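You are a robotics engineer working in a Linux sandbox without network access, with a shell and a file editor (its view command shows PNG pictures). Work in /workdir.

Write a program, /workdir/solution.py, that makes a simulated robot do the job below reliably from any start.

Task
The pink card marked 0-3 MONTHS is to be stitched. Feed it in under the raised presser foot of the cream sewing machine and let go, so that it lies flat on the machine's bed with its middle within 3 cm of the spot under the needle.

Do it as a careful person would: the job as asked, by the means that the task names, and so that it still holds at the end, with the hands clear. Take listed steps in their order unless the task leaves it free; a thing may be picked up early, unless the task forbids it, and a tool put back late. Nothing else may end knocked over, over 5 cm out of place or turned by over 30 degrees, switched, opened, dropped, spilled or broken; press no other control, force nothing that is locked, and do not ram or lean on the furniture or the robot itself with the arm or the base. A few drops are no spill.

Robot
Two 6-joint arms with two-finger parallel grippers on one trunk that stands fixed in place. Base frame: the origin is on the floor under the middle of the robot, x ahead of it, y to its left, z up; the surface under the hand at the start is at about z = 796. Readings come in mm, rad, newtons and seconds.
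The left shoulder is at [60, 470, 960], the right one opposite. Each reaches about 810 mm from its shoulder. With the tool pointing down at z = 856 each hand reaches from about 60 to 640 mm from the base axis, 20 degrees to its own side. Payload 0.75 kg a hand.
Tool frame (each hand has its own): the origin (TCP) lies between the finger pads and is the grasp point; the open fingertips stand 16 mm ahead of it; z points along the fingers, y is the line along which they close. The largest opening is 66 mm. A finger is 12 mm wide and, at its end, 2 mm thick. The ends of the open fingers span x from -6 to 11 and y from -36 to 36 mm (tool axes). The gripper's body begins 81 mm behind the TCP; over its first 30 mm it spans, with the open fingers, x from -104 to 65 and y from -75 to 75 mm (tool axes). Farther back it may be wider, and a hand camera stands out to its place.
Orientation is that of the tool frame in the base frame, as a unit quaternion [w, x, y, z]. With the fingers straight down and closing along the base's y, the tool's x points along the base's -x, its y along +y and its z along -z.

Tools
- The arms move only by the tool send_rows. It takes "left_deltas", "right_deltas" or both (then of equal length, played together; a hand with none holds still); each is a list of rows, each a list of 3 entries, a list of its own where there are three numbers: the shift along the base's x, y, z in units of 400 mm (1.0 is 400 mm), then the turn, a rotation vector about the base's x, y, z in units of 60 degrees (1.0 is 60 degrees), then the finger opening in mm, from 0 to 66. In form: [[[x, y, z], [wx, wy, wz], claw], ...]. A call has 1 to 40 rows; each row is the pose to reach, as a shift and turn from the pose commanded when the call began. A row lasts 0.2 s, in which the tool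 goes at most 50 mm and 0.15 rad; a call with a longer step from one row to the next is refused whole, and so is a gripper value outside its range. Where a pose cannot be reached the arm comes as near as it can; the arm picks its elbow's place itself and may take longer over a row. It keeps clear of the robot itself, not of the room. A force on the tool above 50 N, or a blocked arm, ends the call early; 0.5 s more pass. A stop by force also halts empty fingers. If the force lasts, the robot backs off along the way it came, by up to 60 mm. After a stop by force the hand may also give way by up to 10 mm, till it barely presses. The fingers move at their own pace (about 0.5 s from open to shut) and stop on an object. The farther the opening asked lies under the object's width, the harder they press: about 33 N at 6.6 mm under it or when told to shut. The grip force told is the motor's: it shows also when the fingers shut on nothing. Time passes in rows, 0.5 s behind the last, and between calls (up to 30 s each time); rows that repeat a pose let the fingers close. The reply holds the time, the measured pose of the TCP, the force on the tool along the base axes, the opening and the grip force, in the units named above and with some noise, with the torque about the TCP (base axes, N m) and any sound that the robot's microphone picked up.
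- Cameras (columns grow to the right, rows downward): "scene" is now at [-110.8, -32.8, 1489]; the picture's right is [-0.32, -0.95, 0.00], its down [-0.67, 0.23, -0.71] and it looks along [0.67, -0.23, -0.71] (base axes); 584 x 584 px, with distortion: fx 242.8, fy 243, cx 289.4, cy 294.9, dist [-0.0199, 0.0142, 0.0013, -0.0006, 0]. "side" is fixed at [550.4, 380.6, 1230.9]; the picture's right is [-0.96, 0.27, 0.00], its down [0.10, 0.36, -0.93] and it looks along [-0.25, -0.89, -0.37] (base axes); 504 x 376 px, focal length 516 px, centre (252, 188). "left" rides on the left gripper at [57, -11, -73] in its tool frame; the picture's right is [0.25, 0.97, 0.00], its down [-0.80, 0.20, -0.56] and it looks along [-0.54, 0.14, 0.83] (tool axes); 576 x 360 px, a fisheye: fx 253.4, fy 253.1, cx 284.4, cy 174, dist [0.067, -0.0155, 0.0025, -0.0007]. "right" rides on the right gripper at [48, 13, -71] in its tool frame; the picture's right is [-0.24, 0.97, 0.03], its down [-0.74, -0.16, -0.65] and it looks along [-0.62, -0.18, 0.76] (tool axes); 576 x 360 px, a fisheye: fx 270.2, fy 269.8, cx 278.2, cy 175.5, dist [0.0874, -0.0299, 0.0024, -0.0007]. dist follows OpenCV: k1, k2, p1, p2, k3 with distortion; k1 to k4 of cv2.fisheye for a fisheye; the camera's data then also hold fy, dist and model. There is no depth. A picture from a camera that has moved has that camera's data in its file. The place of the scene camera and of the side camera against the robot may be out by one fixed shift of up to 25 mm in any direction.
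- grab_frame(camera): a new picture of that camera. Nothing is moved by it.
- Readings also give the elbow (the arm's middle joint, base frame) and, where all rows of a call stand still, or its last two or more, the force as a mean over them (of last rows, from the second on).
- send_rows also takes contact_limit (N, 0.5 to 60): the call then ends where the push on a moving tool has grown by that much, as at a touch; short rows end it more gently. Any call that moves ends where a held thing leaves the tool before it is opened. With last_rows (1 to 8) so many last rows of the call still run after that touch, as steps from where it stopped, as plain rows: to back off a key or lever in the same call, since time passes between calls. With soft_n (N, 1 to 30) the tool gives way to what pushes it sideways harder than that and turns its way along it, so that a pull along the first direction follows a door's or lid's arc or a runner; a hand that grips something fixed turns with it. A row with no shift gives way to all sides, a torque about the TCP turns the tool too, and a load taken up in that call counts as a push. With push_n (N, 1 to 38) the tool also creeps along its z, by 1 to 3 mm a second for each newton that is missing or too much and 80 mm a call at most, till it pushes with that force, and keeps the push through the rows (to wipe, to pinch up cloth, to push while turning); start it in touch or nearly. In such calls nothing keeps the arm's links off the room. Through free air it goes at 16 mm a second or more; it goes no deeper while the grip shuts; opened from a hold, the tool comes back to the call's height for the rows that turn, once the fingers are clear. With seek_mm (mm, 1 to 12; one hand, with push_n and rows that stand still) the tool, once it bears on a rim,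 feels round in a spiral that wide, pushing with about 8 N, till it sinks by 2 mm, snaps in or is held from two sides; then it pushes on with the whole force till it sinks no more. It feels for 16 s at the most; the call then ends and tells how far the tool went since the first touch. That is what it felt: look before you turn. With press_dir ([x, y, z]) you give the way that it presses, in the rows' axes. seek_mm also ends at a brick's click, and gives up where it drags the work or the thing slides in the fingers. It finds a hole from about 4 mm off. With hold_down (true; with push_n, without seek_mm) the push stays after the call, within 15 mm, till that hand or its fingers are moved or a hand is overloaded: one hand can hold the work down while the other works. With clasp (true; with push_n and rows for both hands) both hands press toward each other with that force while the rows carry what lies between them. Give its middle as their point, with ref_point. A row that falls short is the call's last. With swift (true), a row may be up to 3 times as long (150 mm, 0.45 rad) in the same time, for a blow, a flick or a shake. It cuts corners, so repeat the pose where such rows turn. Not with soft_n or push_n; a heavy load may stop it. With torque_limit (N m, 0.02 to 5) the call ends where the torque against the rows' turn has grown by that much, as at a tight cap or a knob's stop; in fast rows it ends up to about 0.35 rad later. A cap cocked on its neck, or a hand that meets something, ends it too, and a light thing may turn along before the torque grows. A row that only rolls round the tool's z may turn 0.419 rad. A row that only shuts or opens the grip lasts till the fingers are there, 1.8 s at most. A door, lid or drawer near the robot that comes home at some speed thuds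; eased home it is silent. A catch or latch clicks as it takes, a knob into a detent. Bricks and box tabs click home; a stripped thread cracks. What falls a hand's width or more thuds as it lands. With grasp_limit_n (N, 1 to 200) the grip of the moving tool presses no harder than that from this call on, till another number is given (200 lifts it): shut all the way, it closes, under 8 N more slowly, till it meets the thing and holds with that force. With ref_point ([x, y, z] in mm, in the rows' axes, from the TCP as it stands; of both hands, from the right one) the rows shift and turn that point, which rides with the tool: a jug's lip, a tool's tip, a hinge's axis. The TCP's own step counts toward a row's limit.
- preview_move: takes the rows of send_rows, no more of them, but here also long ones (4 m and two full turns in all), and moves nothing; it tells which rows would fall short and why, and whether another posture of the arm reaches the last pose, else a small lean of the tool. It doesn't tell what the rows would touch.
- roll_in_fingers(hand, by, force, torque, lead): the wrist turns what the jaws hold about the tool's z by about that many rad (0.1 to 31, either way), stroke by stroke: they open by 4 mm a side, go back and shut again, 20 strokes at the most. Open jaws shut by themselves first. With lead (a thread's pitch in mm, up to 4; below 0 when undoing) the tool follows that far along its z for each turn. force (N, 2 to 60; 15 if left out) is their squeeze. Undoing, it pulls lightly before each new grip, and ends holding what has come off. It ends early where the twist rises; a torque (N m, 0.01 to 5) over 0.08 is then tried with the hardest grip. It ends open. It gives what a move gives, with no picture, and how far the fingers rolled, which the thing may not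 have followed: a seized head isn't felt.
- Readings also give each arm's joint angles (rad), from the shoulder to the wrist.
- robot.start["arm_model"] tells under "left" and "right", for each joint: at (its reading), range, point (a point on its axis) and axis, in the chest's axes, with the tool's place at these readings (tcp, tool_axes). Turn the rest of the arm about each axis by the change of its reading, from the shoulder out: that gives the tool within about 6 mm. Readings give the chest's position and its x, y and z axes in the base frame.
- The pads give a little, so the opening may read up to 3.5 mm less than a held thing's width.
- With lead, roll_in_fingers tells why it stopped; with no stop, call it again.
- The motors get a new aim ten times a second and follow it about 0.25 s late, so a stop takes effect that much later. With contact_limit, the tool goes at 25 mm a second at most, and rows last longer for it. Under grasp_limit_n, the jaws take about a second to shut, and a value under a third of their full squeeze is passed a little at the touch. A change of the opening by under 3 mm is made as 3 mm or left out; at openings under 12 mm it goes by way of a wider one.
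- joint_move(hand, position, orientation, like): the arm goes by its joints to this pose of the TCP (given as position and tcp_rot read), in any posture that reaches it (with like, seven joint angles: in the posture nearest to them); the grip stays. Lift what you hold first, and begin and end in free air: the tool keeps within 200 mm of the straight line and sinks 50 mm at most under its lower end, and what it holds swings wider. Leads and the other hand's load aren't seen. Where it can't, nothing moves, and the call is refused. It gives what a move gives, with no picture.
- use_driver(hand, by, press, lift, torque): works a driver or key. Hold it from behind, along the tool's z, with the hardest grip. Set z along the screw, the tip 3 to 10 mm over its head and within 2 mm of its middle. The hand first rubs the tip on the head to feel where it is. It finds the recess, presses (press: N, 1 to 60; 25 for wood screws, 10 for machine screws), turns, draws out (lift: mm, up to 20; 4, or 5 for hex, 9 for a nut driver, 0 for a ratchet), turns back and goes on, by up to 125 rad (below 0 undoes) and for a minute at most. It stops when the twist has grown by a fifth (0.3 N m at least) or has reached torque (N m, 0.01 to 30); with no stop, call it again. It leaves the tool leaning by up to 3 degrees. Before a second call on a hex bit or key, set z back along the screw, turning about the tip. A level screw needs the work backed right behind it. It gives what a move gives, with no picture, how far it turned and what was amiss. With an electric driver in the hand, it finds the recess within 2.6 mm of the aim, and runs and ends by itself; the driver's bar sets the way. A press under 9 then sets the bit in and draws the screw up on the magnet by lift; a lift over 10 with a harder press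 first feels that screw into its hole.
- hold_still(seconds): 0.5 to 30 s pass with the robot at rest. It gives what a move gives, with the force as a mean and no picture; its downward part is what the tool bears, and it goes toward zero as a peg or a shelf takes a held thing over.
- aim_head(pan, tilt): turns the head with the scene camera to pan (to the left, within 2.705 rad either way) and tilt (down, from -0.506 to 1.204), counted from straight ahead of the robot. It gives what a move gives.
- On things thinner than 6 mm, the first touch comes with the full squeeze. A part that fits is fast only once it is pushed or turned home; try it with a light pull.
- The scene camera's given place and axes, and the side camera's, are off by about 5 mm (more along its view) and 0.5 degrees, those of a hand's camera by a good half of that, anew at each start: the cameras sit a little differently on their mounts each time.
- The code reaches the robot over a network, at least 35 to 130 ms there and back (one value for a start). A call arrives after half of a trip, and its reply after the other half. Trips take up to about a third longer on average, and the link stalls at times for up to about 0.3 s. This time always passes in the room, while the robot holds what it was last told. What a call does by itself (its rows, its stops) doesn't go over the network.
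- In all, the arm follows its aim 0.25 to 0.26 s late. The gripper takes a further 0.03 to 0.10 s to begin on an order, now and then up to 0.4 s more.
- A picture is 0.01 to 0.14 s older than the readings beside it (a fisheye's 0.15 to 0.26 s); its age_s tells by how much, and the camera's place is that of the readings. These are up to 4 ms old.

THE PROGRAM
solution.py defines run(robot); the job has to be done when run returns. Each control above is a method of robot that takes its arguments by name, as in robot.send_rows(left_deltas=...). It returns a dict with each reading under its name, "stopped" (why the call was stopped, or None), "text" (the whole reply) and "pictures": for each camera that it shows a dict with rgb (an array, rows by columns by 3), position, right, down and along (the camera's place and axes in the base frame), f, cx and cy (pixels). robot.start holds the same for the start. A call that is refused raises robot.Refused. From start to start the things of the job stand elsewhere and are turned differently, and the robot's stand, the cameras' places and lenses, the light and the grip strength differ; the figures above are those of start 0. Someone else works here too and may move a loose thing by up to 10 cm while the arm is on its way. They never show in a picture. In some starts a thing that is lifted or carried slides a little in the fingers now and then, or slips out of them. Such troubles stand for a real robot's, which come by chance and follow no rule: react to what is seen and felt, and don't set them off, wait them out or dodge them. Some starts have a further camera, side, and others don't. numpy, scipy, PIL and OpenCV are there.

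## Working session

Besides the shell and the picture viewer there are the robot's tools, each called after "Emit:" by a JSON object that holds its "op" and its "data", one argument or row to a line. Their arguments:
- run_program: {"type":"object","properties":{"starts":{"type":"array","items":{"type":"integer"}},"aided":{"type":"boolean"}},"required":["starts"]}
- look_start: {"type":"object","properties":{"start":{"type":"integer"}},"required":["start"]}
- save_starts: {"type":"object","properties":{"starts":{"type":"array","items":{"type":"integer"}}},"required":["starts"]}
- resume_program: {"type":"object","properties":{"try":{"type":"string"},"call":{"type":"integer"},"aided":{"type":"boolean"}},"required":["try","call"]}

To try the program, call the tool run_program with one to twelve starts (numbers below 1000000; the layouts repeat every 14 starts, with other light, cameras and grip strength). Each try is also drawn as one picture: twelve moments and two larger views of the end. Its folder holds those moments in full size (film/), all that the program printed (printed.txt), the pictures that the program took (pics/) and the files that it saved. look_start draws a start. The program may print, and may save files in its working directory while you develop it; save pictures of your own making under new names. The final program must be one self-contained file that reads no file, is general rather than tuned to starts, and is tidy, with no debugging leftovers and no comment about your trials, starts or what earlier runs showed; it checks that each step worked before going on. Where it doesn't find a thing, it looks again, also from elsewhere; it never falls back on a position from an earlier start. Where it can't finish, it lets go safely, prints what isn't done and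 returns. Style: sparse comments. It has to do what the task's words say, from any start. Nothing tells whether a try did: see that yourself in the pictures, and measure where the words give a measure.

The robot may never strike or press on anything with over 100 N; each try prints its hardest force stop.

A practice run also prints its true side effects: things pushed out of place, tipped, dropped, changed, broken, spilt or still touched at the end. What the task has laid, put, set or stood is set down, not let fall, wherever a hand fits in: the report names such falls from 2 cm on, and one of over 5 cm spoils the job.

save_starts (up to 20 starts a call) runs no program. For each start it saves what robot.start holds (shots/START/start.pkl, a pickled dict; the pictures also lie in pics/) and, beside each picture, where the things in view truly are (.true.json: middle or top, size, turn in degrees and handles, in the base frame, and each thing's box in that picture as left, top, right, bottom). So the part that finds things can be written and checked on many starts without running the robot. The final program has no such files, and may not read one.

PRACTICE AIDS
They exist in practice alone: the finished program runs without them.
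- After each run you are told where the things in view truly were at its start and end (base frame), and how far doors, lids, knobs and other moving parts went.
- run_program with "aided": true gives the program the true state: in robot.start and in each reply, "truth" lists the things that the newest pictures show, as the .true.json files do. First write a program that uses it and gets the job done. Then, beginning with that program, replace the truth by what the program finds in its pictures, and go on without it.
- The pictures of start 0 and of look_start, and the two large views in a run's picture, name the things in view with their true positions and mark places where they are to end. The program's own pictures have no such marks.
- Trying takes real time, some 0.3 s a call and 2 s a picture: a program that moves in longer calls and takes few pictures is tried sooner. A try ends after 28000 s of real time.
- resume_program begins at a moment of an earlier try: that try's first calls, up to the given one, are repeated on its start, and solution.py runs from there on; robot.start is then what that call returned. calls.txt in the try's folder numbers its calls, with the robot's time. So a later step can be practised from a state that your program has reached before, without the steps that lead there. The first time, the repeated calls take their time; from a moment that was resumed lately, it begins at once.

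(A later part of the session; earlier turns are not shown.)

```bash
cd /workdir; ls; ls dev runs; cat dev/p1_view.py dev/p2_find.py
```

```text
dev
m1.png
m2.png
m3.png
pics
runs
shots
solution.py
start0
tab.py
dev:
base.py
calib.pkl
calib.py
calib2.py
calib3.py
cam.py
col.py
e1.py
e2.py
e3.py
ov.py
ov2.py
p1_view.py
p2_find.py
p3_arm.py
p4_plan.py
pnp.py
t_plan.py
t_scene.py

runs:
002_start6
003_start0
004_start0
005_start3
006_start15
"""Slide the pink card over the bench's edge, take it by its faces and feed it under the presser foot."""
import copy
import itertools

import cv2
import numpy as np
from scipy import ndimage
from scipy.optimize import least_squares
from scipy.spatial.transform import Rotation

UP = np.array([0.0, 0.0, 1.0])


class Setback(Exception):
    """A step did not work; the scene has to be looked at again."""


def unit(v):
    return v / np.maximum(np.linalg.norm(v, axis=-1, keepdims=True), 1e-9)


def turn_z(degrees):
    return Rotation.from_euler("z", degrees, degrees=True).as_matrix()


def turn_by(degrees):
    return Rotation.from_rotvec(degrees, degrees=True).as_matrix()


def heading(v):
    return np.degrees(np.arctan2(v[1], v[0]))


def wrap(degrees, period=360):
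    return (degrees + period / 2) % period - period / 2


def box_distance(local, half):
    """Signed distance of points from a box about the origin."""
    over = np.abs(local) - half
    return np.linalg.norm(np.maximum(over, 0), axis=-1) + np.minimum(over.max(-1), 0)


class Place:
    """A level frame: an origin and a heading in degrees."""

    def __init__(self, origin, yaw):
        self.origin, self.yaw, self.axes = np.array(origin, float), float(yaw), turn_z(yaw)

    def local(self, points):
        return (points - self.origin) @ self.axes

    def world(self, points):
        return self.origin + np.asarray(points, float) @ self.axes.T


# ---------------------------------------------------------------- cameras

class View:
    """A picture with its lens model and pose."""

    def __init__(self, picture):
        self.rgb = np.asarray(picture["rgb"], np.float32)
        self.origin = np.array(picture["position"], float)
        self.axes = np.array([picture["right"], picture["down"], picture["along"]], float).T
        self.focal = np.array([picture["f"], picture.get("fy", picture["f"])], float)
        self.centre = np.array([picture["cx"], picture["cy"]], float)
        self.dist = np.array(picture.get("dist", np.zeros(5)), float)
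        self.fisheye = picture.get("model") == "fisheye"

    def moved(self, shift, turn=(0, 0, 0), about=None):
        view, rot = copy.copy(self), turn_by(turn)
        about = self.origin if about is None else about
        view.origin, view.axes = about + shift + rot @ (self.origin - about), rot @ self.axes
        return view

    def _distort(self, m):
        k, r2 = self.dist, (m * m).sum(-1, keepdims=True)
        if self.fisheye:
            return m * (1 + r2 * (k[0] + r2 * (k[1] + r2 * (k[2] + r2 * k[3]))))
        tangent = k[[3, 2]]
        return m * (1 + r2 * (k[0] + r2 * (k[1] + r2 * k[4])) + 2 * (m @ tangent)[..., None]) + r2 * tangent

    def pixels(self, points):
        c = (np.asarray(points, float) - self.origin) @ self.axes
        if self.fisheye:
            m = unit(c[..., :2]) * np.minimum(np.arccos(unit(c)[..., 2:]), 1.5)
        else:
            m = c[..., :2] / np.maximum(c[..., 2:], 1.0)
        return self._distort(m) * self.focal + self.centre

    def rays(self, pixels):
        seen = (np.asarray(pixels, float) - self.centre) / self.focal
        m = seen.copy()
        for _ in range(12):
            m += 0.85 * (seen - self._distort(m))
        r = np.linalg.norm(m, axis=-1, keepdims=True)
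        parts = [unit(m) * np.sin(r), np.cos(r)] if self.fisheye else [m, np.ones_like(r)]
        return unit(np.concatenate(parts, -1)) @ self.axes.T

    def on_level(self, pixels, z):
        rays = self.rays(pixels)
        return self.origin + rays * (z - self.origin[2]) / np.minimum(rays[..., 2:], -0.02)

    def shows(self, pixels, margin=2):
        size = np.array(self.rgb.shape[1::-1])
        return ((pixels >= margin) & (pixels <= size - 1 - margin)).all(-1)

    def colours(self, pixels):
        """Colours at a grid of pixel places."""
        return cv2.remap(self.rgb, np.float32(pixels), None, cv2.INTER_LINEAR, borderMode=cv2.BORDER_REPLICATE)

    def chroma(self):
        """Log ratios of red and of blue to green."""
        log = np.log(cv2.GaussianBlur(self.rgb, (0, 0), 0.9) + 8)
        return log[..., 0] - log[..., 1], log[..., 2] - log[..., 1]


def blobs(mask, least):
    mask = cv2.morphologyEx(np.uint8(mask), cv2.MORPH_OPEN, np.ones((3, 3), np.uint8))
    found = cv2.findContours(mask, cv2.RETR_EXTERNAL, cv2.CHAIN_APPROX_NONE)[0]
    return [np.float32(c[:, 0]) for c in found if cv2.contourArea(c) >= least]


def sharpen_outline(view, contour):
    """Sub-pixel rim of a blob, and which of its points may only be where something dark hides it."""
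    smooth = ndimage.gaussian_filter1d(contour, 1.5, axis=0, mode="wrap")
    along = unit(np.roll(smooth, -2, 0) - np.roll(smooth, 2, 0))
    out = along[:, ::-1] * [1, -1] * np.sign(cv2.contourArea(contour, True))
    keep = slice(None, None, 1 + len(contour) // 200)
    points, out = smooth[keep], out[keep]
    steps = np.arange(-2.5, 3.6, 0.5)
    strip = view.colours(points[:, None] + steps[:, None] * out[:, None])
    inner, outer = strip[:, :2].mean(1), strip[:, -2:].mean(1)
    # Brightness counts less than hue, because of print and shadows.
    axis, grey = inner - outer, unit(inner)
    axis -= 0.9 * grey * (axis * grey).sum(1, keepdims=True)
    share = np.einsum("nsc,nc->ns", strip - outer[:, None], axis) / (((inner - outer) * axis).sum(1)[:, None] + 1e-3)
    rim = points + out * (steps[0] - 0.25 + 0.5 * np.clip(share, -0.2, 1.2).sum(1))[:, None]
    hidden = (outer[:, 0] < 0.45 * np.median(inner[:, 0])) | ~view.shows(points, 3)
    return rim, hidden


# ---------------------------------------------------------------- finding things
# Proportions in mm at scale 1; the scale itself is measured in each run.

CARD = np.array([60.0, 36.0])       # half length and half width
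CARD_THICK = 2.4
BENCH_HEIGHT = 810.0                # only a first guess of the scale is taken from it
BED_HEIGHT = 65.8
PLATE = np.array([37.5, 33.0])      # the needle plate, halves
PLATE_BEHIND = 11.5                 # its middle lies this far behind the needle
HEAD, HEAD_MIDDLE = np.array([49.0, 33.0, 66.0]), np.array([10.0, 3.0, 140.0])
BED_FRONT, BED_LEFT = 69.5, 66.5    # from the needle to the bed's sides
DECK_FRONT, DECK_TOP = 182.0, 833.0  # the robot's own base plate
CORNERS = np.array([[1, 1], [-1, 1], [-1, -1], [1, -1]])


def rectangle(half):
    return np.c_[CORNERS * half, np.zeros(4)]


class Outline:
    """A four-cornered shape fitted to rim points; shape(x) gives its corners, x is expected within spread of 0."""

    def __init__(self, view, rim, hidden, shape, spread, thick=0.0, first=None):
        rays, spread = view.rays(rim), np.array(spread, float)

        def gaps(x):
            corners = shape(x) - view.origin
            after = np.roll(corners, -1, 0)
            normals = unit(np.cross(corners, after))
            normals *= -np.sign(normals @ corners.mean(0))[:, None]
            rise = thick * np.abs(normals[:, 2]) / np.linalg.norm(corners + after, axis=1)
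            return (rays @ normals.T - rise).max(1) * view.focal[0]

        def errors(x, width):
            gap = gaps(x)
            gap = np.sign(gap) * width * np.sqrt(np.log1p((gap / width) ** 2))
            return np.r_[gap * np.where(hidden & (gap < 0), 0.3, 1.0), x / spread]

        x = np.zeros(len(spread)) if first is None else first
        for width in (12.0, 3.0, 0.8):
            x = least_squares(errors, x, args=(width,), x_scale=spread, max_nfev=25).x
        self.x, gap = x, gaps(x)
        near = 1.0 + len(rim) / 250
        corners = shape(x)
        share = np.linspace(0.05, 0.95, 10)[:, None]
        marks = view.pixels(corners[:, None] * (1 - share) + np.roll(corners, -1, 0)[:, None] * share)
        apart = np.linalg.norm(marks[:, :, None] - rim, axis=-1)
        self.sides = ((apart < 1.2 + near) & (np.abs(gap) < near)).any(-1).mean(-1)
        self.score = self.sides.mean() - 2 * np.mean(gap > 2 * near)
        self.pinned = min(self.sides[0::2].max(), self.sides[1::2].max()) >= 0.35


def pink_rims(view, fits):
    """Rims of the pink blobs that pass the test fits(contour), cut out at several colour levels."""
    red, blue = view.chroma()
    bright = cv2.GaussianBlur(view.rgb[..., 0], (0, 0), 0.9)
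    seen = set()
    for low_red, low_blue in itertools.product((0.17, 0.27, 0.4), (-0.17, -0.09, -0.02, 0.06)):
        mask = (red > low_red) & (red < 1.15) & (blue > low_blue) & (blue < red) & (bright > 40)
        mask &= bright > 0.45 * cv2.dilate(bright * mask, np.ones((15, 15), np.uint8))
        mask = cv2.morphologyEx(np.uint8(mask), cv2.MORPH_CLOSE, np.ones((3, 3), np.uint8))
        for contour in blobs(mask, 60):
            key = cv2.boundingRect(contour)
            if key not in seen and fits(contour):
                seen.add(key)
                yield sharpen_outline(view, contour)


def flat_box(view, pixels, z):
    """Middle and heading, length and width of what the pixels cover on a level."""
    middle, (a, b), angle = cv2.minAreaRect(np.float32(view.on_level(pixels, z)[:, :2]))
    return Place([*middle, z], wrap(angle + 90 * (b > a), 180)), max(a, b), min(a, b)


def has_print(view, card, scale):
    grid = np.stack(np.meshgrid(np.linspace(-45, 45, 24), np.linspace(-27, 27, 19), [0.0], indexing="ij"), -1)
    bands = view.colours(view.pixels(card.world(grid[:, :, 0] * scale)))[..., 0].mean(0)
    return bands.min() < 0.93 * np.median(bands)


def find_card(view, z, scale, free_size=False, guess=None):
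    """The card as it lies flat at height z: (fit, place, scale), or None."""
    slack, found = 1.6 if free_size else 1.25, []

    def fits(contour):
        box, length, width = flat_box(view, contour, z)
        return (150 < box.origin[0] < 1200 and abs(box.origin[1]) < 1000
                and 50 < length / scale < 125 * slack and 25 < width / scale < 75 * slack)

    for rim, hidden in pink_rims(view, fits):
        box, length, _ = flat_box(view, rim, z)
        size = length / (2 * CARD[0]) if free_size else scale
        near = guess is not None and np.linalg.norm(guess.origin - box.origin) < 60
        for first in [box, Place([*guess.origin[:2], z], guess.yaw)] if near else [box]:
            def place(x):
                return Place(first.origin + [x[0], x[1], 0], first.yaw + x[2])

            fit = Outline(view, rim, hidden, lambda x: place(x).world(rectangle(CARD * (size + x[3]))),
                          [30, 30, 30, 0.2 if free_size else 0.004], CARD_THICK)
            if fit.pinned and (not free_size or has_print(view, place(fit.x), size + fit.x[3])):
                found.append((fit, place(fit.x), size + fit.x[3]))
    return max(found, key=lambda f: f[0].score, default=None)


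def find_bench(view, card):
    """The bench's front edge near the card, as a frame whose x points in over the top."""
    depth, width = np.meshgrid(np.arange(90.0, -420, -1), np.linspace(-380, 380, 77), indexing="ij")

    def steps(yaw):
        frame = Place(card.origin - UP * CARD_THICK / 2, yaw)
        pixels = view.pixels(frame.world(np.dstack([depth, width, 0 * depth])))
        log = np.log(view.colours(pixels) + 10)
        usable = view.shows(pixels) & (view.on_level(pixels, DECK_TOP)[..., 0] > DECK_FRONT + 20)
        step = np.median((log[:-4] - log[4:]) * usable[4:, :, None], axis=1)
        return np.linalg.norm(step, axis=1), step.sum(1), frame

    yaw = max(np.arange(-20, 20.1, 1.0), key=lambda a: steps(a)[0].max())
    yaw = max(yaw + np.arange(-1, 1.1, 0.2), key=lambda a: (steps(a)[0] ** 2).sum())
    size, darker, frame = steps(yaw)
    strongest = int(size.argmax())
    if size[strongest] < 0.2:
        return None
    # The strongest step is mostly the lower edge of the front face; the top's edge is the first step before it.
    peaks = (size == ndimage.maximum_filter1d(size, 13)) & (size > 0.1) & (darker > 0)
    top = next((i for i in range(max(strongest - 65, 0), strongest) if peaks[i]), strongest)
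    return Place(frame.world([depth[top + 2, 0], 0, 0]), yaw)


def find_plate(view, machine, scale, reach, turns):
    """Search round the expected place for the dark needle plate on the light bed: (contrast, machine)."""
    step, found = 1.5, []
    span = np.arange(-reach - 50, reach + 50.1, step)
    grid = np.dstack([*np.meshgrid(span, span, indexing="ij"), np.zeros((len(span),) * 2)])
    for turn in turns:
        frame = Place(machine.world([PLATE_BEHIND * scale, 0, 0]), machine.yaw + turn)
        log = np.log(view.colours(view.pixels(frame.world(grid * scale))).min(-1) + 10)
        contrasts = []
        for axis, sign in itertools.product((0, 1), (1, -1)):
            strips = ndimage.uniform_filter(log, np.roll([3, int(1.7 * PLATE[1 - axis] / step)], axis))
            outer, inner = (np.roll(strips, -sign * round((PLATE[axis] + d) / step), axis) for d in (4, -4))
            contrasts.append(outer - inner)
        score = np.tanh(np.array(contrasts) / 0.4)
        score = 0.5 * (score.mean(0) + np.sort(score, 0)[1]) - 2 * (np.abs(grid).max(-1) > reach)
        best = np.unravel_index(score.argmax(), score.shape)
        found.append((score[best], Place(frame.world((grid[best] - [PLATE_BEHIND, 0, 0]) * scale), frame.yaw)))
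    return max(found, key=lambda f: f[0])


def plate_corners(machine, scale):
    return machine.world((rectangle(PLATE) + [PLATE_BEHIND, 0, 0]) * scale)


def plate_rim(view, machine, scale, reach):
    """Points where the picture turns lighter across the plate's expected sides."""
    corners = plate_corners(machine, scale)
    share = np.linspace(0.1, 0.9, 20)[:, None]
    marks = view.pixels(corners[:, None] * (1 - share) + np.roll(corners, -1, 0)[:, None] * share)
    out = unit(np.gradient(marks, axis=1))[..., ::-1] * [1, -1]
    marks, out = marks.reshape(-1, 2), out.reshape(-1, 2)
    out *= np.sign(((marks - marks.mean(0)) * out).sum(1, keepdims=True))
    steps = np.arange(-reach, reach + 0.1, 0.2)
    grey = view.colours(marks[:, None] + steps[:, None] * out[:, None]).mean(-1)
    rise = ndimage.gaussian_filter1d(grey, 4, axis=1, order=1, mode="nearest")
    rim = marks + steps[rise.argmax(1)][:, None] * out
    return rim[(rise.max(1) > 0.25 * np.median(rise.max(1))) & view.shows(rim)]


def teal_mask(view):
    red, blue = view.chroma()
    return (red < -0.16) & (blue > 0.7 * red) & (blue < 0.25) & (view.rgb[..., 1] > 25)


def plate_in_sight(view, machine, scale):
    """Whether a grey plate shows there, with the light bed round it."""
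    ring = np.array([p for p in itertools.product((-1, -0.5, 0, 0.5), (-1, -0.5, 0, 0.5, 1)) if max(map(abs, p)) == 1])
    inner, outer = (view.colours(view.pixels(machine.world(
        np.c_[ring * (PLATE + d) + [PLATE_BEHIND, 0], np.zeros(len(ring))] * scale))[None])[0].mean(-1) for d in (-8, 9))
    ratio = inner / (outer + 1)
    return np.mean((ratio > 0.27) & (ratio < 0.92)) >= 0.8


def find_machine(view, bench, scale):
    """The spot under the needle, from the teal head and the needle plate under it."""
    z, found = bench.origin[2] + BED_HEIGHT * scale, []
    for contour in blobs(teal_mask(view), 60):
        middle = view.on_level((contour.min(0) + contour.max(0)) / 2, z + HEAD_MIDDLE[2] * scale)
        hull = np.array(list(itertools.product((-1, 1), repeat=3))) * HEAD * scale @ bench.axes.T
        expected = cv2.contourArea(cv2.convexHull(np.float32(view.pixels(middle + hull))))
        if 50 < bench.local(middle)[0] < 550 and cv2.contourArea(contour) > 0.4 * expected:
            guess = Place(middle - bench.axes @ HEAD_MIDDLE * scale, bench.yaw)
            contrast, machine = find_plate(view, guess, scale, 36, range(-18, 19, 6))
            if contrast > 0.3 and plate_in_sight(view, machine, scale):
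                found.append((contrast, machine))
    if not found:
        return None
    machine = max(found, key=lambda f: f[0])[1]

    def place(x):
        return Place(machine.origin + [x[0], x[1], 0], bench.yaw + x[2])

    rim = plate_rim(view, machine, scale, 2.0)
    fit = Outline(view, rim, np.zeros(len(rim), bool), lambda x: plate_corners(place(x), scale), [10, 10, 3])
    return place(fit.x)


def find_posts(view, bench, machine, scale):
    """Where other teal things stand on the bench."""
    posts = []
    for contour in blobs(teal_mask(view), 60):
        cover = view.on_level(contour, bench.origin[2])
        foot = cover[np.linalg.norm(cover - view.origin, axis=1).argmin()]
        foot = foot + 30 * scale * unit((foot - view.origin) * [1, 1, 0])
        if 40 < bench.local(foot)[0] < 600 and machine.local(foot)[1] > 0:
            if cv2.pointPolygonTest(contour, view.pixels(machine.world(HEAD_MIDDLE * scale)).tolist(), True) < -8:
                posts.append(Place(foot, bench.yaw))
    return posts
```

```bash
cd /workdir; cat dev/p3_arm.py dev/p4_plan.py
```

```text
# ---------------------------------------------------------------- arms

UPPER, FORE, HAND, CRANK = 305.85, 300.0, 199.8, 0.196
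TIP = 16.0
LOWEST = np.array([-1.7, -1.4, 0.42, -2.85, -1.72, -2.85])
HIGHEST = np.array([1.7, 1.16, 2.58, 2.85, 2.05, 2.85])
LEVEL_TOOL = np.array([[0.0, 0, 1], [0, 1, 0], [-1, 0, 0]])


def tool_axes(yaw, pitch, roll=0):
    """Fingers heading along yaw and dipped by pitch; at roll 0 they close sideways, at 90 up and down."""
    return Rotation.from_euler("ZYX", [yaw, pitch, roll], degrees=True).as_matrix() @ LEVEL_TOOL


def between(a, b, count):
    """So many poses along the straight way from pose a to pose b, without a."""
    turn = Rotation.from_matrix(b[1] @ a[1].T).as_rotvec(degrees=True)
    return [(a[0] + (b[0] - a[0]) * t, turn_by(turn * t) @ a[1]) for t in np.arange(1, count + 1) / count]


def rows_needed(a, b, step, turn=0.13):
    angle = Rotation.from_matrix(b[1] @ a[1].T).magnitude()
    return int(np.ceil(max(np.linalg.norm(b[0] - a[0]) / step, angle / turn, 1)))


def cheapest(options, rate):
    """Of (cost, option) pairs, the (total, result) with the least cost plus rate(option)[0]."""
    best = (np.inf, None)
    for cost, option in sorted(options, key=lambda o: o[0]):
        if cost >= best[0]:
            break
        more, result = rate(option)
        if cost + more < best[0]:
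            best = (cost + more, result)
    return best


class Arm:
    """One arm's model and motions. shift and twist say how far the hand truly is from its reading."""

    def __init__(self, robot, side, readings):
        self.robot, self.side, self.readings = robot, side, readings
        self.sign = 1 if side == "right" else -1
        self.shoulder = np.add(readings["chest position"], readings["arm_model"][side]["point"][1])
        self.forget()

    def forget(self):
        self.shift, self.twist = np.zeros(3), np.eye(3)

    def read_pose(self):
        w, x, y, z = self.readings[self.side + "_tcp_rot"]
        return np.array(self.readings[self.side + "_position"], float), Rotation.from_quat([x, y, z, w]).as_matrix()

    def pose(self):
        position, axes = self.read_pose()
        return position + self.shift, self.twist @ axes

    def joints(self):
        angles = np.array(self.readings[self.side + "_joint angles"])
        return angles[[0, 1, 3, 4, 5, 6]] * [self.sign, 1, 1, self.sign, 1, self.sign]

    def chain(self, q):
        """Elbows, wrists, tool points and tool axes for rows of joint angles."""
        upper = Rotation.from_euler("ZY", np.c_[q[:, 0], q[:, 1] + CRANK])
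        fore = Rotation.from_euler("ZY", np.c_[q[:, 0], q[:, 1] + q[:, 2] - np.pi / 2])
        axes = (fore * Rotation.from_euler("XYX", q[:, 3:])).as_matrix() @ LEVEL_TOOL
        elbow = self.shoulder + upper.apply([0, 0, UPPER])
        wrist = elbow + fore.apply([FORE, 0, 0])
        return elbow, wrist, wrist + HAND * axes[:, :, 2], axes

    def solve(self, poses, after=None):
        """Joint angles that follow the poses without a jump, or None."""
        points, axes = np.array([p[0] for p in poses]), np.array([p[1] for p in poses])
        wrist = points - HAND * axes[:, :, 2] - self.shoulder
        cos = ((wrist ** 2).sum(1) - UPPER ** 2 - FORE ** 2) / (2 * UPPER * FORE)
        if np.abs(cos).max() >= 1:
            return None
        bend, waist = np.arccos(cos), np.arctan2(wrist[:, 1], wrist[:, 0])
        lean = np.arccos(unit(wrist)[:, 2]) - np.arctan2(FORE * np.sin(bend), UPPER + FORE * cos)
        m = Rotation.from_euler("ZY", np.c_[waist, lean + bend - np.pi / 2]).inv().as_matrix() @ axes @ LEVEL_TOOL.T
        both = np.stack([np.c_[waist, lean - CRANK, bend + CRANK, np.arctan2(s * m[:, 1, 0], -s * m[:, 2, 0]),
                               s * np.arccos(np.clip(m[:, 0, 0], -1, 1)), np.arctan2(s * m[:, 0, 1], s * m[:, 0, 2])]
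                         for s in (1, -1)], 1)
        firsts = sorted(both[0], key=lambda q: abs(q[3])) if after is None else [after]
        for last in firsts:
            path = []
            for pair in both:
                last = pair[np.abs(pair - last).sum(1).argmin()]
                path.append(last)
            path = np.array(path)
            if (path > LOWEST).all() and (path < HIGHEST).all() and np.abs(np.diff(path, axis=0)).max(initial=0) < 1.7:
                return path
        return None

    def balls(self, q, width):
        """The arm as balls: their middles for each row of q, their radii, and which are on the fingers."""
        fingers = [(x * a, y * (width / 2 + b), z, r) for x in (-1, 1) for y in (-1, 1)
                   for a, b, z, r in ((6, 4, 0, 5), (12, 10, -25, 10), (19, 13, -52, 13))]
        rail = [(x, y, -93, 17) for x in (-9, 9) for y in (-63, -38, 38, 63)]
        body = [(-82, -8, -126, 30), (-82, 8, -126, 30), (58, 12 * self.sign, -80, 17),
                (-5, 0, -116, 37), (0, 0, -160, 36), (0, 0, -200, 38)]
        tool = np.array(fingers + rail + body, float)
        elbow, wrist, point, axes = self.chain(q)
        links = [elbow + (wrist - elbow) * t for t in (0, 0.25, 0.45, 0.65, 0.83)]
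        links += [elbow + (self.shoulder - elbow) * t for t in (0.2, 0.4, 0.6)]
        middles = np.concatenate([point[:, None] + tool[:, :3] @ axes.transpose(0, 2, 1), np.stack(links, 1)], 1)
        radii = np.r_[tool[:, 3], [36.0] * len(links)]
        return middles, radii, np.arange(len(radii)) < len(fingers)

    def rate(self, poses, width, room, after=None, watched=None):
        """(cost, joint path) of going through the poses; watched are points the head should see at the end."""
        q = self.solve(poses, after)
        if q is None:
            return np.inf, None
        middles, radii, fingers = self.balls(q, width)
        gaps = room.distance(middles) - radii
        gap = gaps[:, ~fingers].min()
        if gap < 7 or gaps[:, fingers].min() < 1:
            return np.inf, None
        cost = (max(28 - gap, 0) / 7) ** 2 + 5 * max(0.8 - q[:, 2].min(), 0) + 8 * max(q[:, 2].max() - 2.35, 0)
        cost += 5 * max(0.3 - np.abs(q[:, 4]).min(), 0) + 5 * max(np.abs(q[:, 4]).max() - 1.45, 0)
        if watched is not None:
            sights, seen = unit(watched - room.eye), middles[-1] - room.eye
            cost += 4 * (np.linalg.norm(np.cross(sights[:, None], seen), axis=-1) < radii + 4).any(1).mean()
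        return cost, q

    def send(self, poses, start, width, **options):
        """Play the poses as steps from the pose start."""
        widths = np.broadcast_to(width, len(poses))
        for first in range(0, len(poses), 40):
            part = poses[first:first + 40]
            rows = [[((p - start[0]) / 400).tolist(),
                     (Rotation.from_matrix(axes @ start[1].T).as_rotvec(degrees=True) / 60).tolist(), float(w)]
                    for (p, axes), w in zip(part, widths[first:])]
            try:
                reply = self.robot.send_rows(**{self.side + "_deltas": rows}, **options)
            except self.robot.Refused as refusal:
                raise Setback(f"a move was refused: {refusal}") from refusal
            self.readings.update(reply)
            if reply["stopped"]:
                raise Setback(f"a move was stopped: {reply['stopped']}")
            start = part[-1]

    def follow(self, poses, width, step=25, rest=0, **options):
        """Go along straight lines through the poses."""
        path = [self.pose()]
        for pose in poses:
            path += between(path[-1], pose, rows_needed(path[-1], pose, step))
        self.send(path[1:] + path[-1:] * rest, path[0], width, **options)

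    def reach(self, pose, width, step=25, within=2.5):
        """Go straight to the pose and make up for what the soft joints lag."""
        for _ in range(3):
            self.follow([pose], width, step)
            miss = np.linalg.norm(self.pose()[0] - pose[0])
            if miss < within:
                return
            if miss > 22:
                break
        if miss > 8:
            raise Setback(f"the {self.side} hand fell {miss:.0f} mm short")

    def set_fingers(self, widths):
        self.send([self.pose()] * len(widths), self.pose(), widths)

    def travel(self, goal, room, width=66):
        """Go by the joints to goal, through the way point that keeps best clear of the room."""
        self.forget()
        start, random = self.joints(), np.random.default_rng(0)
        if np.abs(goal - start).max() < 0.04:
            return

        def path_by(via, count):
            t = np.linspace(0, 1, count + 1)[:, None]
            return start + (goal - start) * t + 4 * t * (1 - t) * via

        def rate(via):
            q = path_by(via, 30)
            if (q < np.minimum(LOWEST, start) - 0.03).any() or (q > np.maximum(HIGHEST, start) + 0.03).any():
                return np.inf, None
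            middles, radii, _ = self.balls(q, width)
            gap = (room.distance(middles) - radii).min(1)
            least = min(gap[0], gap[-1], 25)
            return np.mean((np.maximum(70 - gap, 0) / 20) ** 2) + max(least - gap.min(), 0), (via, gap.min() - least)

        vias = [np.zeros(6)] + [random.normal([0, -0.3, 0, 0, 0, 0], [0.2, 0.25, 0.3, 0.1, 0.3, 0.3]) * size
                                for size in np.linspace(0.2, 1.5, 150)]
        _, found = cheapest([(2 * np.linalg.norm(via), via) for via in vias], rate)
        if found is None or found[1] < -15:
            raise Setback(f"no clear way for the {self.side} arm")
        for count in range(2, 120, 2):
            poses = list(zip(*self.chain(path_by(found[0], count))[2:]))
            if all(rows_needed(a, b, 40, 0.14) == 1 for a, b in zip(poses, poses[1:])):
                break
        self.send(poses[1:] + poses[-1:] * 2, poses[0], width)

    def rest_joints(self):
        return np.array([-0.75 * self.sign, -0.45, 1.45, 0.0, 1.85, 0.0])


# ---------------------------------------------------------------- the room and the plans

STAY_IN = 20.0      # the card's middle stays this far inside the bench's edge
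FEED_PITCH = 8.0
AIM = np.array([0.0, 5.0, 0.0])


class Room:
    """What has been seen: bench, machine and other standing things, and the shared scale."""

    def __init__(self, eye, scale, bench=None, machine=None, posts=()):
        self.eye, self.scale, self.bench, self.machine, self.posts = eye, scale, bench, machine, posts
        base = Place([0, 0, 0], 0)
        boxes = [(base, 1, [-220, -605, DECK_TOP - 60], [DECK_FRONT, 605, DECK_TOP]),
                 (base, 1, [-220, -70, DECK_TOP], [-70, 70, 1600])]
        boxes += [(base, 1, [0, y - 60, DECK_TOP], [120, y + 60, 985]) for y in (-470, 470)]
        if bench:
            boxes.append((bench, scale, [0, -1500, -37], [700, 1500, 0]))
            boxes.append((bench, scale, [35, -1500, -300], [700, 1500, 0]))
            boxes += [(post, scale, [-35, -35, 0], [35, 35, 135]) for post in posts]
        if machine:
            parts = [([-BED_FRONT, -295, -BED_HEIGHT], [92, BED_LEFT, 0]),      # bed
                     (HEAD_MIDDLE - HEAD, HEAD_MIDDLE + HEAD),
                     ([-50, -30, 110], [-35, 10, 155]),                         # tension dial
                     ([-57, 36, 113], [20, 56, 133]),                           # foot lever
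                     ([-42, -295, 112], [58, 0, 232]),                          # arm
                     ([-70, -295, 0], [75, -175, 232]),                         # column
                     ([-13, -10, 21], [22, 10, 27]),                            # presser foot
                     ([-4, -4, 21], [20, 4, 80])]                               # needle and bar
            boxes += [(machine, scale, low, high) for low, high in parts]
        self.boxes = [(Place(frame.world(np.add(high, low) / 2 * size), frame.yaw), np.subtract(high, low) / 2 * size)
                      for frame, size, low, high in boxes]

    def distance(self, points):
        return np.min([box_distance(frame.local(points), half) for frame, half in self.boxes], 0)

    def inside_bed(self, point):
        """How far a point lies inside the bed's sides."""
        u, v, _ = self.machine.local(point) / self.scale
        return min(u + BED_FRONT, 92 - u, BED_LEFT - v, v + 175) * self.scale

    def inside_bench(self, point):
        return self.bench.local(point)[0]

    def on_bed(self, card):
        return card.origin[2] > self.machine.origin[2] - 10

    def card_rim(self, card):
        return card.world([(*(CARD * p * self.scale), 0) for p in itertools.product((-1, 0, 1), repeat=2) if any(p)])


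def plan_slide(arms, room, card, shift):
    """How to press on the card and draw it by shift, or part of it: arm, joints to look from, spot, axes, shift."""
    on_bed, options = room.on_bed(card), []
    inside = room.inside_bed if on_bed else room.inside_bench
    if on_bed:
        spots = itertools.product(range(-48, 49, 8), (-22, 0, 22))
        leans = [(yaw, pitch, 90, abs(pitch - 36) / 8) for yaw in range(-90, 61, 15) for pitch in (31, 36, 42)]
    else:
        spots = itertools.product((-40, -25, -12, 0, 12, 25, 40), (-14, 0, 14))
        leans = [(yaw, pitch, 0, abs(yaw) / 60 + abs(pitch - 66) / 16)
                 for yaw in (-20, 0, 20, 40) for pitch in (50, 58, 66, 76)]
    for (u, v), share in itertools.product(list(spots), (1, 0.75, 0.5, 0.3)):
        spot = card.world([u * room.scale, v * room.scale, CARD_THICK / 2])
        support = min(inside(spot), inside(spot + share * shift))
        if support < 13:
            continue
        cost = 12 * (1 - share) + max((20 if on_bed else 32) - support, 0) / 6 + (u / 50) ** 2 + (v / 22) ** 2
        for arm, (yaw, pitch, roll, lean_cost) in itertools.product(arms, leans):
            yaw += room.machine.yaw if on_bed else heading(card.origin + shift / 2 - arm.shoulder)
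            options.append((cost + lean_cost + 3 * (arm.side == "left"), (arm, spot, (yaw, pitch, roll), share * shift)))

    def rate(option):
        arm, spot, lean, part = option
        axes = tool_axes(*lean)
        press = touching(spot, axes)
        look = card.origin - 105 * axes[:, 2] + (25 * axes[:, 1] if on_bed else 12 * axes[:, 0])
        points = [look, press + 15 * UP, press, press + part / 2, press + part + 15 * UP, press + part]
        cost, q = arm.rate([(p, axes) for p in points], 0, room, watched=room.card_rim(card) + part)
        return cost, q is not None and (arm, q[0], spot, axes, part)

    return cheapest(options, rate)[1]


def touching(spot, axes):
    """The tool point at which the lowest corner of the shut fingertips is on the spot."""
    return spot - TIP * axes[:, 2] + UP * (6 * abs(axes[2, 0]) + 2 * abs(axes[2, 1]))


def grasp_poses(room, card, tip, yaw, pitch):
    """Poses to look from, to start from, with the lower finger under the card, and with the card's end raised."""
    axes, ahead, slope = tool_axes(yaw, pitch, 90), turn_z(yaw)[:, 0], np.radians(pitch)
    under = tip - 22 * axes[:, 2] - 16 * UP + 6 * axes[:, 2] + 33 * axes[:, 1]
    beyond = ((room.card_rim(card) - tip) @ ahead).max()
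    raised = tip + UP * (beyond * np.sin(slope) + 4) + ahead * beyond * (1 - np.cos(slope)) - TIP * axes[:, 2]
    look = card.origin - 118 * axes[:, 2] + 62 * axes[:, 1] + 14 * axes[:, 0]
    return [(p, axes) for p in (look, under - 45 * ahead + 22 * UP, under - 38 * ahead + 3 * UP, under, raised)]


def feed_poses(room, held, yaw, side, across):
    """Poses to look from, before the foot, with the card under it, and drawn back; and where the card then lies.

    held is the card's place in a level frame at the fingertips that heads along the fingers."""
    machine, scale = room.machine, room.scale
    inward = turn_z(machine.yaw + side)
    hand = Place([0, 0, 0], machine.yaw + yaw)
    middle = hand.world(held.origin)
    tip = machine.origin - inward[:, 0] * ((BED_LEFT if side else BED_FRONT) * scale + 3)
    tip = tip + inward[:, 1] * (across + (machine.axes @ AIM - middle) @ inward[:, 1])
    card = Place(tip + middle, hand.yaw + held.yaw)
    axes = tool_axes(hand.yaw, FEED_PITCH, 90)
    height = 5 + room.card_rim(held)[:, 0].max() * np.sin(np.radians(FEED_PITCH))
    fed = tip + UP * max(height, 14) - TIP * axes[:, 2]
    before = fed - 55 * inward[:, 0] + 4 * UP
    look = machine.world([PLATE_BEHIND * scale, 0, 82]) - hand.axes[:, 0] * 125 * scale + 14 * axes[:, 0]
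    return [(p, axes) for p in (look, before, fed, fed - 55 * hand.axes[:, 0])], card


def plan_feed(arm, room, held, only=None):
    """(cost, (way, poses, joints)) for laying the held card on the bed with the fingertips just off its side."""
    options = []
    for yaw, side, across in itertools.product(range(-90, 61, 10), (0, -90), (0, -15, 15)):
        if abs(yaw - side) <= 60 and (only is None or (side == only[1] and abs(yaw - only[0]) <= 20)):
            poses, card = feed_poses(room, held, yaw, side, across)
            support = room.inside_bed(card.origin)
            if support >= (22 if only is None else 17):
                cost = max(31 - support, 0) / 3 + abs(across) / 10 + (abs(yaw - side) / 45) ** 2 + 0.5 * (side != 0)
                options.append((cost + (abs(yaw - only[0]) / 5 if only else 0), ((yaw, side), poses, card)))

    def rate(option):
        way, poses, card = option
        cost, q = arm.rate(poses + poses[1:2], 30, room, watched=room.card_rim(card) + poses[1][0] - poses[2][0])
        return cost, (way, poses, q)

    return cheapest(options, rate)


def carry_poses(room, raised, before, yaw):
    """Up and in over the bench, then across to the pose before the foot."""
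    inward = room.bench.axes[:, 0]
    top = raised[0] + 35 * inward
    top[2] = before[0][2] + 12
    return [(raised[0] + 25 * UP + 15 * inward, raised[1]), (top, tool_axes(yaw, FEED_PITCH + 4, 90)),
            (before[0] + 12 * UP, before[1])]


def plan_take(arm, room, cards):
    """Of (cost, card place) pairs, the best one with a grasp and a feed to go with it, or None."""
    options, feeds = [], {}
    for base_cost, card in cards:
        for turn, pitch, across in itertools.product(range(-40, 71, 10), (10, 15, 20, 26, 33), (0, -11, 11, -24, 24)):
            yaw = room.bench.yaw + turn
            out = max(room.inside_bench(card.origin) + 11 + 4 * abs(np.sin(np.radians(turn))), 33 * room.scale)
            tip = card.origin + room.bench.axes @ [-out, across, 0]
            grip = -box_distance(card.local(tip)[:2], CARD * room.scale)
            if grip >= 15:
                cost = base_cost + max(23 - grip, 0) / 2 + (pitch - 10) / 8 + (turn / 50) ** 2 + abs(across) / 30
                options.append((cost, (card, tip, yaw, pitch, (turn, across))))

    def rate(option):
        card, tip, yaw, pitch, key = option
        poses = grasp_poses(room, card, tip, yaw, pitch)
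        cost, q = arm.rate(poses[:-1], 66, room)
        if q is None:
            return np.inf, None
        held = Place(Place(tip, yaw).local(card.origin), card.yaw - yaw)
        if key not in feeds:
            feeds[key] = plan_feed(arm, room, held)
        feed_cost, feed = feeds[key]
        if feed is None:
            return np.inf, None
        stops = poses[-1:] + carry_poses(room, poses[-1], feed[1][1], yaw)
        way = stops[:1] + [pose for a, b in zip(stops, stops[1:]) for pose in between(a, b, rows_needed(a, b, 30, 0.2))]
        carry_cost, carried = arm.rate(way, 3, room, after=q[-1])
        rim = room.card_rim(held)[:, [1, 2, 0]] + [0, 0, TIP]
        if carried is None or min(room.distance(p + rim @ axes.T).min() for p, axes in way[2:]) < 6:
            return np.inf, None
        at_machine = arm.solve(feed[1][:1], after=carried[-1])
        if at_machine is None:
            return np.inf, None
        return cost + feed_cost + carry_cost / 2, dict(
            card=card, grasp=poses, yaw=yaw, held=held, way=feed[0], at_card=q[0], at_machine=at_machine[0])

    return cheapest(options, rate)[1]
```

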